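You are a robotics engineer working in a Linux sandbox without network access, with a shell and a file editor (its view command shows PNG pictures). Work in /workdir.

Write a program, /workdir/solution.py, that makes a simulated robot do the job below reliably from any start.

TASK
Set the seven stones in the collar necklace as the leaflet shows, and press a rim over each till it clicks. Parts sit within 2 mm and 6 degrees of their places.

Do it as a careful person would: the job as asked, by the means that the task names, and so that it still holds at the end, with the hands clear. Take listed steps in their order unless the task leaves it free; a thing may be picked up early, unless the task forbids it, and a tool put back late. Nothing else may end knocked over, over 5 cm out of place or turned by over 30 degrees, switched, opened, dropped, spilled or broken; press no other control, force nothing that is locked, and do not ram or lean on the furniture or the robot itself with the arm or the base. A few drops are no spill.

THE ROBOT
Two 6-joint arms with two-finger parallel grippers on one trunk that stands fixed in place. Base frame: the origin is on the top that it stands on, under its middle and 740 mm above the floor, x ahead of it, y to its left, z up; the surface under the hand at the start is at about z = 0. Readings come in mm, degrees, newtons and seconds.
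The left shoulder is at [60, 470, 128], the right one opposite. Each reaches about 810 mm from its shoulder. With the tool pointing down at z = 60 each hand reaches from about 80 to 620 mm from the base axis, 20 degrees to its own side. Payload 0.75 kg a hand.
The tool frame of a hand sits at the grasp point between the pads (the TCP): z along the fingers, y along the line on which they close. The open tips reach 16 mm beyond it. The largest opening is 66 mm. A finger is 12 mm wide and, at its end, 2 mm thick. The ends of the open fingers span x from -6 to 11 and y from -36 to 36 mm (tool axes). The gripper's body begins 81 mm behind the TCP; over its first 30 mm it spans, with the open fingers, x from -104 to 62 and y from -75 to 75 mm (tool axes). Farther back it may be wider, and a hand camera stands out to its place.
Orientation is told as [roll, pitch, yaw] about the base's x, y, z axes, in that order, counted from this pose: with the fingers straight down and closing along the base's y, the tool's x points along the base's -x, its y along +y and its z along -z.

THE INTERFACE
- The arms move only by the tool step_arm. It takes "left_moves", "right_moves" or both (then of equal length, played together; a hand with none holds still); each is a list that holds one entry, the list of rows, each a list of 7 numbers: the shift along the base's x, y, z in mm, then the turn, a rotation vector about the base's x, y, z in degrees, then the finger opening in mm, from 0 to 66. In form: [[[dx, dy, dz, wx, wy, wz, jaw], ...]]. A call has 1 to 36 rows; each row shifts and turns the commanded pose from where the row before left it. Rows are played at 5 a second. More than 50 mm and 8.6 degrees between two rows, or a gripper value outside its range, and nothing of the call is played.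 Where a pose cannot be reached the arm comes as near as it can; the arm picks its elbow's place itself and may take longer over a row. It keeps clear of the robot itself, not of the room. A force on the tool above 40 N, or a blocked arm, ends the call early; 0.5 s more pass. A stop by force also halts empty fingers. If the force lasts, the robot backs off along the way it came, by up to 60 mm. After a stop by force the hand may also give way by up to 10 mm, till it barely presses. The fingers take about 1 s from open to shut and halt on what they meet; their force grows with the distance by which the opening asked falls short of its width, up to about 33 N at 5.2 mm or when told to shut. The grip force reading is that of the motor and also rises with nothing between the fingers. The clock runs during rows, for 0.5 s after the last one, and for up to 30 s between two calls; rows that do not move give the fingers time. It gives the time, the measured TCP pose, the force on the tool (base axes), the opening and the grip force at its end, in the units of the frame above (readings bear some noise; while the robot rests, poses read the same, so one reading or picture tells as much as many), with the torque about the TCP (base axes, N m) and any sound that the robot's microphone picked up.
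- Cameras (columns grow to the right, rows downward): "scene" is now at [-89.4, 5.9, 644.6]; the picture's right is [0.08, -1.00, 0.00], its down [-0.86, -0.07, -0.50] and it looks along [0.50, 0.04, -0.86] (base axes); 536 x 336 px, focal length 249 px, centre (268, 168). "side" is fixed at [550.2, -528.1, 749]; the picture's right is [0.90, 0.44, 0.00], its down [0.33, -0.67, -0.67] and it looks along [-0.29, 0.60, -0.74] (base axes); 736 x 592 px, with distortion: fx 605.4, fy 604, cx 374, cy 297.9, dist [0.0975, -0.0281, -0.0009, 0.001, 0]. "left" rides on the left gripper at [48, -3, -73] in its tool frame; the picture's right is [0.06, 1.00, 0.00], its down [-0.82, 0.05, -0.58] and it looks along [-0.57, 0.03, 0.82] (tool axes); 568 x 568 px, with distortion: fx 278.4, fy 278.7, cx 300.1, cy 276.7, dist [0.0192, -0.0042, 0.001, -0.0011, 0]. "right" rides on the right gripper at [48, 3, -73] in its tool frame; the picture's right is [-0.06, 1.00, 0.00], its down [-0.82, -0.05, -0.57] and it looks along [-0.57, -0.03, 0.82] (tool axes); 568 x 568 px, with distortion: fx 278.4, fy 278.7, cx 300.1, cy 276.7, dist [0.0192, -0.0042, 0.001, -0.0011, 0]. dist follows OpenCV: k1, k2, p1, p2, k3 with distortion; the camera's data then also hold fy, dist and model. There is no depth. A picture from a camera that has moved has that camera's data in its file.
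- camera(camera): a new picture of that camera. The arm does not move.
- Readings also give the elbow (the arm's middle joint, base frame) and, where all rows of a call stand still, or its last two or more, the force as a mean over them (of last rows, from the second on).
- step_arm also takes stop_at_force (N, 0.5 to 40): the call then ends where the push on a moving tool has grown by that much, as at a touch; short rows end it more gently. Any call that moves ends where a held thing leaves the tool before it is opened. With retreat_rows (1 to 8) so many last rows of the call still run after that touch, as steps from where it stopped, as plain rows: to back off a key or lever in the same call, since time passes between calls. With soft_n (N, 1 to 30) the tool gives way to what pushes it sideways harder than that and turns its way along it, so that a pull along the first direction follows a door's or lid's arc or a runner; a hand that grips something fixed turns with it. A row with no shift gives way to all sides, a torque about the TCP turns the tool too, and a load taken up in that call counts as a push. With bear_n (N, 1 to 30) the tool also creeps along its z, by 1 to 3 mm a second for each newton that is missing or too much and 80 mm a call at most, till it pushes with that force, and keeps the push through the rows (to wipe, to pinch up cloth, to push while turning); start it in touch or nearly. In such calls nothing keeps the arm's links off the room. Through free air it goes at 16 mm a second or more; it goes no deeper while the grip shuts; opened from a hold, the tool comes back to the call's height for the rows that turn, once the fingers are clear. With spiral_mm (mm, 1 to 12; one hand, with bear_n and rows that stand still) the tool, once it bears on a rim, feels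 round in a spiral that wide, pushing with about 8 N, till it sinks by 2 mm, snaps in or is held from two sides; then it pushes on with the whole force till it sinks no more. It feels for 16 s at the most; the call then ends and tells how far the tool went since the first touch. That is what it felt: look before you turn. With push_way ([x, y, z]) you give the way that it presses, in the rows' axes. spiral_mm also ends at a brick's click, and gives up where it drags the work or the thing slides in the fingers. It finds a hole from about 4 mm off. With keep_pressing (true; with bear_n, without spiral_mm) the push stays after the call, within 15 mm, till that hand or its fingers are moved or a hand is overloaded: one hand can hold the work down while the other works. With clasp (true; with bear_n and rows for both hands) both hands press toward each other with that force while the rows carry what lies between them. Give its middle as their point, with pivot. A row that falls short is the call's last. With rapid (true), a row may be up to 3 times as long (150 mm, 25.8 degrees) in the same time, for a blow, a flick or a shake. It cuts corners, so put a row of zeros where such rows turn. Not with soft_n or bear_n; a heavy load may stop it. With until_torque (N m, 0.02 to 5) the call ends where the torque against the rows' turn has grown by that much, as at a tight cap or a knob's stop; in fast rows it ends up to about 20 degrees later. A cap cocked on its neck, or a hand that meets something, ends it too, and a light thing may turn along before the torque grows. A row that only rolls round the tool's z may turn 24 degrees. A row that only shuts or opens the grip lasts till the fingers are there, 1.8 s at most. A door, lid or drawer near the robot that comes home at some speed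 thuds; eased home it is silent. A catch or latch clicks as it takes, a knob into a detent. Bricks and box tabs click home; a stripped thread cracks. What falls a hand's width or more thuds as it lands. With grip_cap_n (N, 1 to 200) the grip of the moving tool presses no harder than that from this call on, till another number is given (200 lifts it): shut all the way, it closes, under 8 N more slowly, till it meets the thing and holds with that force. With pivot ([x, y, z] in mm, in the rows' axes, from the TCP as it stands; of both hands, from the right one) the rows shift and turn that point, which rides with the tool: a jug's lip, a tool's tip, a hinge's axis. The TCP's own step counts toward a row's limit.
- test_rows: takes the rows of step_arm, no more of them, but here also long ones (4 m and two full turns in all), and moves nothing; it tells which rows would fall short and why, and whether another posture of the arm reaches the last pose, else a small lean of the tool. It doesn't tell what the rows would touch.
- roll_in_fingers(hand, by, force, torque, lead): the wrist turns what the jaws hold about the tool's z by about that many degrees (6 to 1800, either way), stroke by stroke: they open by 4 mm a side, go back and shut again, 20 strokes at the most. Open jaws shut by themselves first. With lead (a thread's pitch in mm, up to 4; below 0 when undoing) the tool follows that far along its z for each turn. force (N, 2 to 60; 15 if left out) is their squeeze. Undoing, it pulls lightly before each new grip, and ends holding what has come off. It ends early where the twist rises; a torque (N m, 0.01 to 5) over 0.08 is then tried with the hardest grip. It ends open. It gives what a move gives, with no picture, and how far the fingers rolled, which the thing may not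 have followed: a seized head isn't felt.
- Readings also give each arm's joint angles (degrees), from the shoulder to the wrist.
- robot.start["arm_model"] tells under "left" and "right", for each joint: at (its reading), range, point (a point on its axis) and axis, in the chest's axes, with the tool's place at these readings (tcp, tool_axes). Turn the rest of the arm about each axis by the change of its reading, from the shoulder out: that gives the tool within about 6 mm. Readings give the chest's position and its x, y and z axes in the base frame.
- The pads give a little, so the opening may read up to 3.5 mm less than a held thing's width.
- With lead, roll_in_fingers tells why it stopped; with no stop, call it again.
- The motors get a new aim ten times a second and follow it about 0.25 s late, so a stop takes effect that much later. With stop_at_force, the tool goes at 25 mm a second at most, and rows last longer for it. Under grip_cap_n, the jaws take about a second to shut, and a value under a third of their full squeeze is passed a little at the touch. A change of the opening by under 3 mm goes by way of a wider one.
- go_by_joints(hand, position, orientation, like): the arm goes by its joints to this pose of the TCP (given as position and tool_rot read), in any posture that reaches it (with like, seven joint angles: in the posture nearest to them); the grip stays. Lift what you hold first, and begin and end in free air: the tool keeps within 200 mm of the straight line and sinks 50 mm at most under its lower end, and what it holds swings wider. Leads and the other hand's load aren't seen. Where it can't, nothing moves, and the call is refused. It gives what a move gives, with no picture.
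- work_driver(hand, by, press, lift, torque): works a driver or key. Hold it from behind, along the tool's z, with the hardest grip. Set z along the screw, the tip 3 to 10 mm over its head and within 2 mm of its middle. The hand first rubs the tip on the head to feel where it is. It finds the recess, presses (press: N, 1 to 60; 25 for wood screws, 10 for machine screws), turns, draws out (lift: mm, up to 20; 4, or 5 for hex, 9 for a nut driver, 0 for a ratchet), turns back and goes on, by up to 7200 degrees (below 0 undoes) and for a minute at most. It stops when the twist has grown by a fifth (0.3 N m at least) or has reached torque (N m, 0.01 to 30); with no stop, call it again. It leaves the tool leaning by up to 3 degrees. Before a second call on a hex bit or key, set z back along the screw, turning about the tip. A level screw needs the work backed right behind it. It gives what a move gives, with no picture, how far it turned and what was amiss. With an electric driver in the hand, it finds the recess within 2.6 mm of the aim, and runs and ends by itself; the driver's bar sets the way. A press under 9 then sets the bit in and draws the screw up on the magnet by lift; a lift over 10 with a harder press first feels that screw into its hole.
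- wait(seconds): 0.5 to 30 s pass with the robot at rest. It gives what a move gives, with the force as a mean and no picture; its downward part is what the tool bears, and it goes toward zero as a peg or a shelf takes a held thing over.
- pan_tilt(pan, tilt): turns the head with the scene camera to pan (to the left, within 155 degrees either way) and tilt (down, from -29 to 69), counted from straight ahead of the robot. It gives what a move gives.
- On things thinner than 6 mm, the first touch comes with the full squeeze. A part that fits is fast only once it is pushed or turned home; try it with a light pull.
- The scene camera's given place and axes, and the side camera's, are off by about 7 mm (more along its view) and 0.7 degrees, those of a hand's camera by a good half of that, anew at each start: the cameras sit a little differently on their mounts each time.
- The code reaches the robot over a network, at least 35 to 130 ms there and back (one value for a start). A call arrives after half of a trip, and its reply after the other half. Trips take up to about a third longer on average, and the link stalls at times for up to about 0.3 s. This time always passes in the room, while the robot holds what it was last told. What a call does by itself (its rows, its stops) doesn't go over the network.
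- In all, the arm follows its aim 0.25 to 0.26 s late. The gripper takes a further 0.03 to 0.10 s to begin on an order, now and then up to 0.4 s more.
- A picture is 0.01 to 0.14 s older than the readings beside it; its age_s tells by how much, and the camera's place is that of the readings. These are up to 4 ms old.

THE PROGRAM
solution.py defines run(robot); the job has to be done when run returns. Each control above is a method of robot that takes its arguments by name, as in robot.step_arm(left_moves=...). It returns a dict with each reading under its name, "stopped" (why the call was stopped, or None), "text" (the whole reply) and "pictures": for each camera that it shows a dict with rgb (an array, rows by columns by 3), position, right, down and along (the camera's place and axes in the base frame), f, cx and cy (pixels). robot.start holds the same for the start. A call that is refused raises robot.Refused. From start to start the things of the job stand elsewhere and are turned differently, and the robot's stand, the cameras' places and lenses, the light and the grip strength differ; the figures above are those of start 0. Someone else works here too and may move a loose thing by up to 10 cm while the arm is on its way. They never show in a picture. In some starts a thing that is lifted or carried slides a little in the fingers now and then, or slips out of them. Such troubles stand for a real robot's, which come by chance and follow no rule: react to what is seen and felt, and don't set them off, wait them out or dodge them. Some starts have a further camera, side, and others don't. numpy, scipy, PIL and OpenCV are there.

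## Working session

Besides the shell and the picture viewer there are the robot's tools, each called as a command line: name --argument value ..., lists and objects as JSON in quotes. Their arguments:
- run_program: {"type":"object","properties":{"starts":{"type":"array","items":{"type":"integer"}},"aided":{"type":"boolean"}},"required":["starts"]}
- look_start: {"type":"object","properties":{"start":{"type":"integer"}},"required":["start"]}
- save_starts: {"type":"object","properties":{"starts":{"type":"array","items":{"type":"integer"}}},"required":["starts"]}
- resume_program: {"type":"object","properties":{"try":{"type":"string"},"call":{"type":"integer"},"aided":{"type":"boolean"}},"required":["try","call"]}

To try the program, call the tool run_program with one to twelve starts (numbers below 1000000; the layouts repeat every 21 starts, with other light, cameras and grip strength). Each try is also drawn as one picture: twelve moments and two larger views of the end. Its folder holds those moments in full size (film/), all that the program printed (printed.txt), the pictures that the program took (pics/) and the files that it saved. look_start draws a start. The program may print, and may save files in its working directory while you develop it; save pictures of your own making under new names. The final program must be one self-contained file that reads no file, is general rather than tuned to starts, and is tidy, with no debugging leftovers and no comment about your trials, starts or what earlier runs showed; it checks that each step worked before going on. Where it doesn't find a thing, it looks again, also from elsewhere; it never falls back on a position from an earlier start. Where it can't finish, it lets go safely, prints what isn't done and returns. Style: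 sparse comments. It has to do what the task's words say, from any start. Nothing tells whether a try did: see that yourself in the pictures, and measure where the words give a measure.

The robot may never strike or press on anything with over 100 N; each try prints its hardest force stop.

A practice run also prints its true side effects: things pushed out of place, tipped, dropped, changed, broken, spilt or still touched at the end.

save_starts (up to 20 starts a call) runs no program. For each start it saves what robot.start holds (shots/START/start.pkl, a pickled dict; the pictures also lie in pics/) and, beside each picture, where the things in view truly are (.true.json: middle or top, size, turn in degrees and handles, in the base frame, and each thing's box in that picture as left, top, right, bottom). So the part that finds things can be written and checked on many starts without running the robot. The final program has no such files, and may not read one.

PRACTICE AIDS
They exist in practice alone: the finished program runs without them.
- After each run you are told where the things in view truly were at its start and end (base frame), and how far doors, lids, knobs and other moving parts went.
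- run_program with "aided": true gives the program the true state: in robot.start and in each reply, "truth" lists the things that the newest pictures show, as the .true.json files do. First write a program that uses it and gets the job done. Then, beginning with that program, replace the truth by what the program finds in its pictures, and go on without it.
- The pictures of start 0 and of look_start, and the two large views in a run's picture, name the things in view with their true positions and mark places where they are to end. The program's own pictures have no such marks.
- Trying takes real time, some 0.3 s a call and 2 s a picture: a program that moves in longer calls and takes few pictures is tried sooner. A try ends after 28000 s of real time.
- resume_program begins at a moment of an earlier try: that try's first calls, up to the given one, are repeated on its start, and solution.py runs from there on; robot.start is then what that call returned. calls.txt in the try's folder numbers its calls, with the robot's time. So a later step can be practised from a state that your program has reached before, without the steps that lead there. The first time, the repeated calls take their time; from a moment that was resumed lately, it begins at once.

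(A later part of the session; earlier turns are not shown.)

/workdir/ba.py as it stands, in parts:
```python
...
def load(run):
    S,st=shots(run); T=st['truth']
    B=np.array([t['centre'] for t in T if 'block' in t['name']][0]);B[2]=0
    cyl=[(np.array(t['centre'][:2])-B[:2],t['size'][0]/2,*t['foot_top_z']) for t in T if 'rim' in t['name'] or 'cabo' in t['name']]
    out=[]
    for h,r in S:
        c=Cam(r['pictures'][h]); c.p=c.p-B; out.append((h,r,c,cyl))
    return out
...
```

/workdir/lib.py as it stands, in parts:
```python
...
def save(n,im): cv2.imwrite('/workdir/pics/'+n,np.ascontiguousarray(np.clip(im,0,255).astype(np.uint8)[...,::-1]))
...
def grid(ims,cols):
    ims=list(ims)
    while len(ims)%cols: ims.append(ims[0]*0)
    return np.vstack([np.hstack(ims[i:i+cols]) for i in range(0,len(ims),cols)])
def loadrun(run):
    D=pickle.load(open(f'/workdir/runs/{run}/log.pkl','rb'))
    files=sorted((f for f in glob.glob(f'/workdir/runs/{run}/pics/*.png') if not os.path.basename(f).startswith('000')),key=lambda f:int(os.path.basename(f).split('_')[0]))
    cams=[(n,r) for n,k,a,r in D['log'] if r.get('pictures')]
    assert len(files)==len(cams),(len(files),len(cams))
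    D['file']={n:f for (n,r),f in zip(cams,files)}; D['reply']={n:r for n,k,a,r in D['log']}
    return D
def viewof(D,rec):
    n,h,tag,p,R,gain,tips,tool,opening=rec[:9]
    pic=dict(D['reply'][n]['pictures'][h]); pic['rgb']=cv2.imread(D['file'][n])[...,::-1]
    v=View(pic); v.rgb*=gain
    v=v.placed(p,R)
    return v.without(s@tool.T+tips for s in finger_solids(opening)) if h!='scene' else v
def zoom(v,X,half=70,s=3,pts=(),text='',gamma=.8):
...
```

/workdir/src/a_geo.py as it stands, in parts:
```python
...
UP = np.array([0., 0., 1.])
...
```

```bash
cd /workdir && cat t5.py t6.py t7.py t8.py; python - <<'EOF'
import json,glob,numpy as np,pickle
for i in range(20):
    T={}
    for f in glob.glob(f'/workdir/shots/{i}/pics/*.true.json'):
        d=json.load(open(f)); d=d if isinstance(d,list) else d.get('things',d)
        for t in d: T[(t['name'],tuple(t.get('centre',t.get('top',[0]))))]=t
    b=[t for t in T.values() if 'block' in t['name']][0]['centre']; tq=[t for t in T.values() if 'turq' in t['name']]
    c=np.array(tq[0]['centre']); st=pickle.load(open(f'/workdir/shots/{i}/start.pkl','rb'))
    print(i,b,c,(c-b)[:2],tq[0].get('tilt'),'dist',np.hypot(c[0]-60,c[1]-470).round(),sorted(set(t['name'] for t in T.values() if not any(k in t['name'] for k in('caboch','bezel','block','board')))),st['left_position'],st['right_position'],st['left_tool_rot'][2],st['right_tool_rot'][2])
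print(tq[0])
EOF
```

```text
from lib import *
import sys
D=loadrun('008_start0')
skip=('left_','right_','left joints','right joints','chest','head','t:','stops so')
for n,k,a,r in D['log']:
    ex=[l for l in r['text'].splitlines() if not l.startswith(skip)]
    if k=='step_arm' and ex: print(n,[e[:260] for e in ex])
print([k for k in D['reply'][138]])
for rec in D['views']:
    if 120<rec[0]<141: print(rec[0],rec[2],rec[6],D['reply'][rec[0]-1]['right_ft_force'],[(t['centre'],t['foot_top_z']) for t in D['reply'][rec[0]]['truth'] if 'medium' in t['name'] or 'block' in t['name']])
for n in (187,189,191,202,204,206,220,240,242,244,246,250,252,254,256,258,260,262):
    print(n,[(t['name'][:5],t['centre'],t['yaw']) for t in D['reply'][n]['truth'] if 'block' in t['name'] or t['centre'][2]>35])
ims=[]
for rec in D['views']:
    if rec[0] in (115,121,123,125,129,133,135,137,139,159,173,177,183,187,189,191,193,202,204,222,240,242,250,256,260):
        v=viewof(D,rec); ims.append(zoom(v,rec[6],75,2.5,text=f'{rec[0]} {rec[2]}'))
save('a.png',grid(ims,5))
from lib import *
D=loadrun('008_start0'); st=pickle.load(open('shots/0/start.pkl','rb'))
rot=lambda r:Rotation.from_euler('xyz',r,degrees=True).as_matrix()@DOWN
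for h,lim in(('left',105),('right',136)):
    ch=Chain(st,h); p=np.array(st[h+'_position']); R=rot(st[h+'_tool_rot']); v=View(st['pictures'][h]); lens,la=R.T@(v.p-p),R.T@v.R
    q=ch.rest.copy(); rows=[]; qprev=q
    for n,k,a,r in D['log']:
        if n>lim: break
        if k=='step_arm' and h+'_moves' in a:
            P=[]
            for row in a[h+'_moves'][0]: p=p+row[:3]; R=turn(np.array(row[3:6])*DEG)@R; P.append((p,R))
            qr=solve(ch.pose,np.array(r[h+'_position']),rot(r[h+'_tool_rot']),q)
            nx=D['reply'].get(n+1,{}).get('pictures',{}).get(h)
            if nx and norm(P[-1][0]-P[-2][0])>1:
                v=View(dict(nx,rgb=np.zeros((2,2,3)))); Rc=v.R@la.T; qm=solve(ch.pose,v.p-Rc@lens,Rc,qr)
                qa=solve(ch.pose,*P[-2],qm); qc=solve(ch.pose,*P[-1],qm)
                rows.append((n,qm,qa,qc,qm-qprev,qr)); qprev=qm
            q=qr
    A=[];y=[];J_=[];N=[];DQ=[]
    for n,qm,qa,qc,dq,qr in rows:
        pp,RR,J=ch.pose(qm); Ji=np.linalg.inv(J); way=np.sign(qa-qc); lv=J[2]/300
        G=np.zeros((6,7)); G[1,0]=lv[1];G[1,1]=lv[2];G[2,2]=lv[2];G[3,3:5]=G[4,5:7]=np.cos(qm[5]),np.sin(qm[5])
        F=np.c_[np.diag(way),np.eye(6),G,Ji[:,:3]/DEG,Ji[:,3:]@RR,Ji[:,:3]@RR/DEG]
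        for j in range(6):
            if abs(dq[j])>.05*DEG and dq[j]*way[j]>0: A.append(F[j]);y.append((qa-qm)[j]/DEG);J_.append(j);N.append(n);DQ.append(abs(dq[j])/DEG)
    A,y,J_,N,DQ=map(np.array,(A,y,J_,N,DQ))
    pr=np.r_[np.full(6,1),np.full(6,.5),np.full(7,.7),np.full(3,6),np.full(3,1),np.full(3,1)]
    x=np.linalg.solve(A.T@A/.01+np.diag(1/pr**2),A.T@y/.01); res=y-A@x
    print(h,len(rows),'w',x[:6],'c',x[6:12],'g',x[12:19],'dp',x[19:22],'dr',x[22:25],x[25:])
    print(' res',[round(res[J_==j].std(),3) for j in range(6)],'n',[int((J_==j).sum()) for j in range(6)])
    sg=A[np.arange(len(A)),J_]
    for lo,hi in((0,.15),(.15,.4),(.4,1.5),(1.5,5),(5,500)):
        print('  dq',lo,hi,[('%.2f+-%.2f(%d)'%((res*sg)[k].mean(),(res*sg)[k].std(),k.sum()) if k.sum()>1 else '-') for j in range(6) for k in[(J_==j)&(DQ>lo)&(DQ<=hi)]])
    print(' read-pic',np.std([(r[5]-r[1])/DEG for r in rows[3:]],0))
    for n in sorted(set(N))[:30]: print('   ',n,' '.join('%6.2f'%res[(N==n)&(J_==j)][0] if((N==n)&(J_==j)).any() else '     .' for j in range(6)),'   ',[r[4]/DEG for r in rows if r[0]==n][0])
from lib import *
D=pickle.load(open('starts.pkl','rb'))
for i,h,v,share,hits,T in D:
    if h!='scene': continue
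    v=mk(v); red,blue=chroma(cv2.GaussianBlur(v.rgb,(0,0),.6))
    m=((v.rgb.min(2)>165)&(blue>-.14)).astype(np.uint8)
    m=cv2.morphologyEx(m,cv2.MORPH_CLOSE,np.ones((3,3)))
    n,lab,stats,_=cv2.connectedComponentsWithStats(m)
    seed=v.project(np.c_[np.full(40,215.),np.linspace(-100,100,40),np.full(40,30.)]).round().astype(int)
    ls=lab[seed[:,1],seed[:,0]]; ls=ls[ls>0]
    if not len(ls): print(i,'none'); continue
    ys,xs=np.nonzero(np.isin(lab,ls)); P=v.on_plane(np.c_[xs,ys].astype(float),0)
    near=P[P[:,0]<np.percentile(P[:,0],.3)+14]
    print(i,'foot x',np.percentile(P[:,0],.3).round(),'y',near[:,1].min().round(),near[:,1].max().round())
from lib import *
from scipy.optimize import least_squares
import __main__, lib
lib.edge_likeness=lambda look,a,b: np.ones(len(a))
D=loadrun('008_start0')
def obs(v,E,span=3):
    m=Match.__new__(Match); m.shift=np.zeros(3); uv,n,J,looks=m.linearise(v,E)
    return uv,n,J,edge_candidates(v,uv,n,looks,span)
def model(kind,x,foot,eye):
    r,h=RADIUS[kind],HEIGHT[kind]
    if is_rim(kind):
        return join([round_edges(np.array([[r+x[0],0],[r+x[1],h-1.5],[r+x[2],h]]),foot,eye,'a',60),round_edges(np.array([[r+x[3],h],[r+x[3],h-x[4]]]),foot,eye,'b',60,hole=True)])
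    a=np.linspace(0,np.pi/2,24)
    return round_edges(np.r_[[[r-x[0],0]],np.c_[(r+x[1])*np.cos(a)**x[3],x[2]+(h+x[4]-x[2])*np.sin(a)]],foot,eye,'a',60)
pos={'carnelian':[55,144,16.],'moonstone':[-35,137,16.],'lapis':[-35,183,16.],'medium rim':[55,-144,16.],'small rim':[-35,-137,16.]}
ims=[]
for kinds,x in((('carnelian','moonstone','lapis'),np.array([1.2,0,3.8,1,0])),(('medium rim','small rim'),np.array([0,0,-1,-4.6,1.]))):
    V=[(rec[2],viewof(D,rec),np.array(pos[rec[2]])) for rec in D['views'] if rec[2] in kinds and rec[0]<200]
    sh=np.zeros((len(V),3))
    for it in range(5):
        O=[]
        for k,(kind,v,p) in enumerate(V):
            if it==0: sh[k]=Match(v,model(kind,x,p,v.p),np.diag([1,1,.1])**2).shift
            E=model(kind,x,p+sh[k],v.p); ok=v.sees(v.project(E[0])); uv,n,J,(t,s)=obs(v,E)
            j=(s*np.exp(-.5*(t/1.5)**2)).argmax(1); r=np.arange(len(j)); O.append((ok,uv+n*t[r,j][:,None],n,s[r,j]>.4))
        def f(z):
            d=np.c_[z[5:].reshape(-1,2),np.zeros(len(V))]
            return np.concatenate([((v.project(model(kind,z[:5],p+d[k],v.p)[0][o[0]])-o[1])*o[2]).sum(1)*o[3] for k,((kind,v,p),o) in enumerate(zip(V,O))]+[(z[:5]-x)*.5,z[5:]*3])
        s=least_squares(f,np.r_[x,sh[:,:2].ravel()],loss='cauchy',f_scale=.4,diff_step=1e-3,max_nfev=10); x=s.x[:5]; sh[:,:2]=s.x[5:].reshape(-1,2); sh[:,2]=0
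    print(kinds,x,np.median(abs(s.fun)),'shift',sh[:,:2].T)
    for k in np.linspace(0,len(V)-1,8).astype(int):
        kind,v,p=V[k]; ims.append(zoom(v,p+UP*5,58,4,[(v.project(model(kind,x,p+sh[k],v.p)[0]),(255,0,255))]))
save('a.png',grid(ims,4))
0 [285.0, -20.0, 24.0] [186. 225.  14.] [-99. 245.] 0 dist 276.0 [] [294.1, 197.7, 268.0] [283.5, -61.7, 271.8] 0.0 0.1
1 [285.0, -20.0, 24.0] [438. 249.  14.] [153. 269.] 0 dist 438.0 [] [296.4, 194.6, 308.3] [270.9, -103.9, 279.1] -0.1 0.1
2 [335.0, -20.0, 24.0] [244. 299.   6.] [-91. 319.] 0 dist 251.0 [] [338.4, 246.3, 227.0] [338.2, -105.8, 226.0] 0.0 0.1
3 [285.0, 80.0, 24.0] [410. 306.  14.] [125. 226.] 0 dist 387.0 [] [315.2, 275.5, 286.0] [290.0, -1.7, 224.5] -0.1 0.1
4 [335.0, -20.0, 24.0] [488. 200.  14.] [153. 220.] 0 dist 506.0 [] [327.9, 135.1, 226.3] [337.6, -106.8, 225.8] 0.0 0.1
5 [285.0, 30.0, 24.0] [155. 108.   6.] [-130.   78.] 0 dist 374.0 [] [361.8, 210.0, 226.7] [287.2, -42.3, 271.7] 0.0 0.1
6 [335.0, 30.0, 24.0] [398. 365.   6.] [ 63. 335.] 0 dist 354.0 [] [268.3, 232.2, 324.8] [345.8, -77.8, 224.8] 0.0 0.2
7 [335.0, -20.0, 24.0] [202. 117.   6.] [-133.  137.] 0 dist 380.0 [] [328.1, 133.9, 273.0] [335.4, -113.1, 225.8] -0.1 0.0
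8 [285.0, 30.0, 24.0] [183. 345.   6.] [-102.  315.] 0 dist 175.0 [] [293.1, 299.3, 308.6] [352.8, -33.6, 223.8] 0.0 0.1
9 [335.0, -20.0, 24.0] [225. 241.  12.] [-110.  261.] 29 dist 282.0 [] [317.1, 158.7, 226.5] [336.9, -108.6, 225.5] 0.0 0.1
10 [285.0, 80.0, 24.0] [338. 425.   6.] [ 53. 345.] 0 dist 282.0 ['purple cloth'] [286.2, 305.6, 332.6] [396.0, -470.1, 204.9] 0.0 0.2
11 [335.0, -20.0, 24.0] [298. 350.   6.] [-37. 370.] 0 dist 267.0 [] [356.0, 220.5, 227.0] [333.5, -118.3, 226.3] -0.1 0.0
12 [285.0, 30.0, 24.0] [427. 325.  14.] [142. 295.] 0 dist 395.0 [] [308.6, 283.2, 309.1] [350.0, -55.9, 224.3] 0.0 0.1
13 [335.0, 30.0, 24.0] [251. 265.  14.] [-84. 235.] 0 dist 280.0 [] [322.6, 267.5, 303.3] [351.9, -43.7, 224.8] 0.0 0.0
14 [285.0, -20.0, 24.0] [415. 295.  10.] [130. 315.] 17 dist 396.0 [] [368.5, 199.0, 226.7] [338.0, -105.5, 225.3] 0.1 0.2
15 [285.0, 80.0, 24.0] [427. 282.  14.] [142. 202.] 0 dist 412.0 [] [300.1, 329.8, 344.3] [289.4, -12.3, 225.3] 0.0 0.1
16 [285.0, -20.0, 24.0] [199. 217.  14.] [-86. 237.] 0 dist 289.0 [] [318.3, 156.8, 226.8] [346.0, -75.7, 225.4] 0.0 0.2
17 [285.0, 30.0, 24.0] [418. 177.  14.] [133. 147.] 0 dist 463.0 [] [301.2, 187.4, 296.8] [288.2, -34.3, 225.3] 0.1 0.1
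18 [285.0, 30.0, 24.0] [163. 215.   6.] [-122.  185.] 0 dist 275.0 [] [380.2, 324.0, 281.5] [348.0, -67.1, 224.4] 0.0 0.1
19 [335.0, -20.0, 24.0] [210. 147.   6.] [-125.  167.] 0 dist 356.0 [] [329.2, 131.2, 265.6] [325.4, -140.8, 264.0] -0.1 0.1
{'name': 'turquoise cabochon', 'centre': [210.0, 147.0, 6.0], 'size': [30.0, 30.0, 12.0], 'yaw': -40.0, 'tilt': 0, 'foot_top_z': [0.0, 12.0], 'box': [306, -23, 342, 16]}
```

```bash
cd /workdir && cat > t10.py <<'EOF'
from lib import *
D=loadrun('008_start0')
ims=[]
for rec in D['views']:
    if rec[0] in (12,14,26,28,32,40,42,44,54,56,62,68,70,72,86,92,98,111,113,125,127,129,133,159,173,177,193,222,240,242):
        v=viewof(D,rec); ims.append(zoom(v,rec[6]-UP*(0 if 'held' in rec[2] else 15),62,2.2,text=f'{rec[0]} {rec[2]} {rec[6][2]:.0f}'))
save('a.png',grid(ims,6))
EOF
python t10.py
```

```text
(no output)
```

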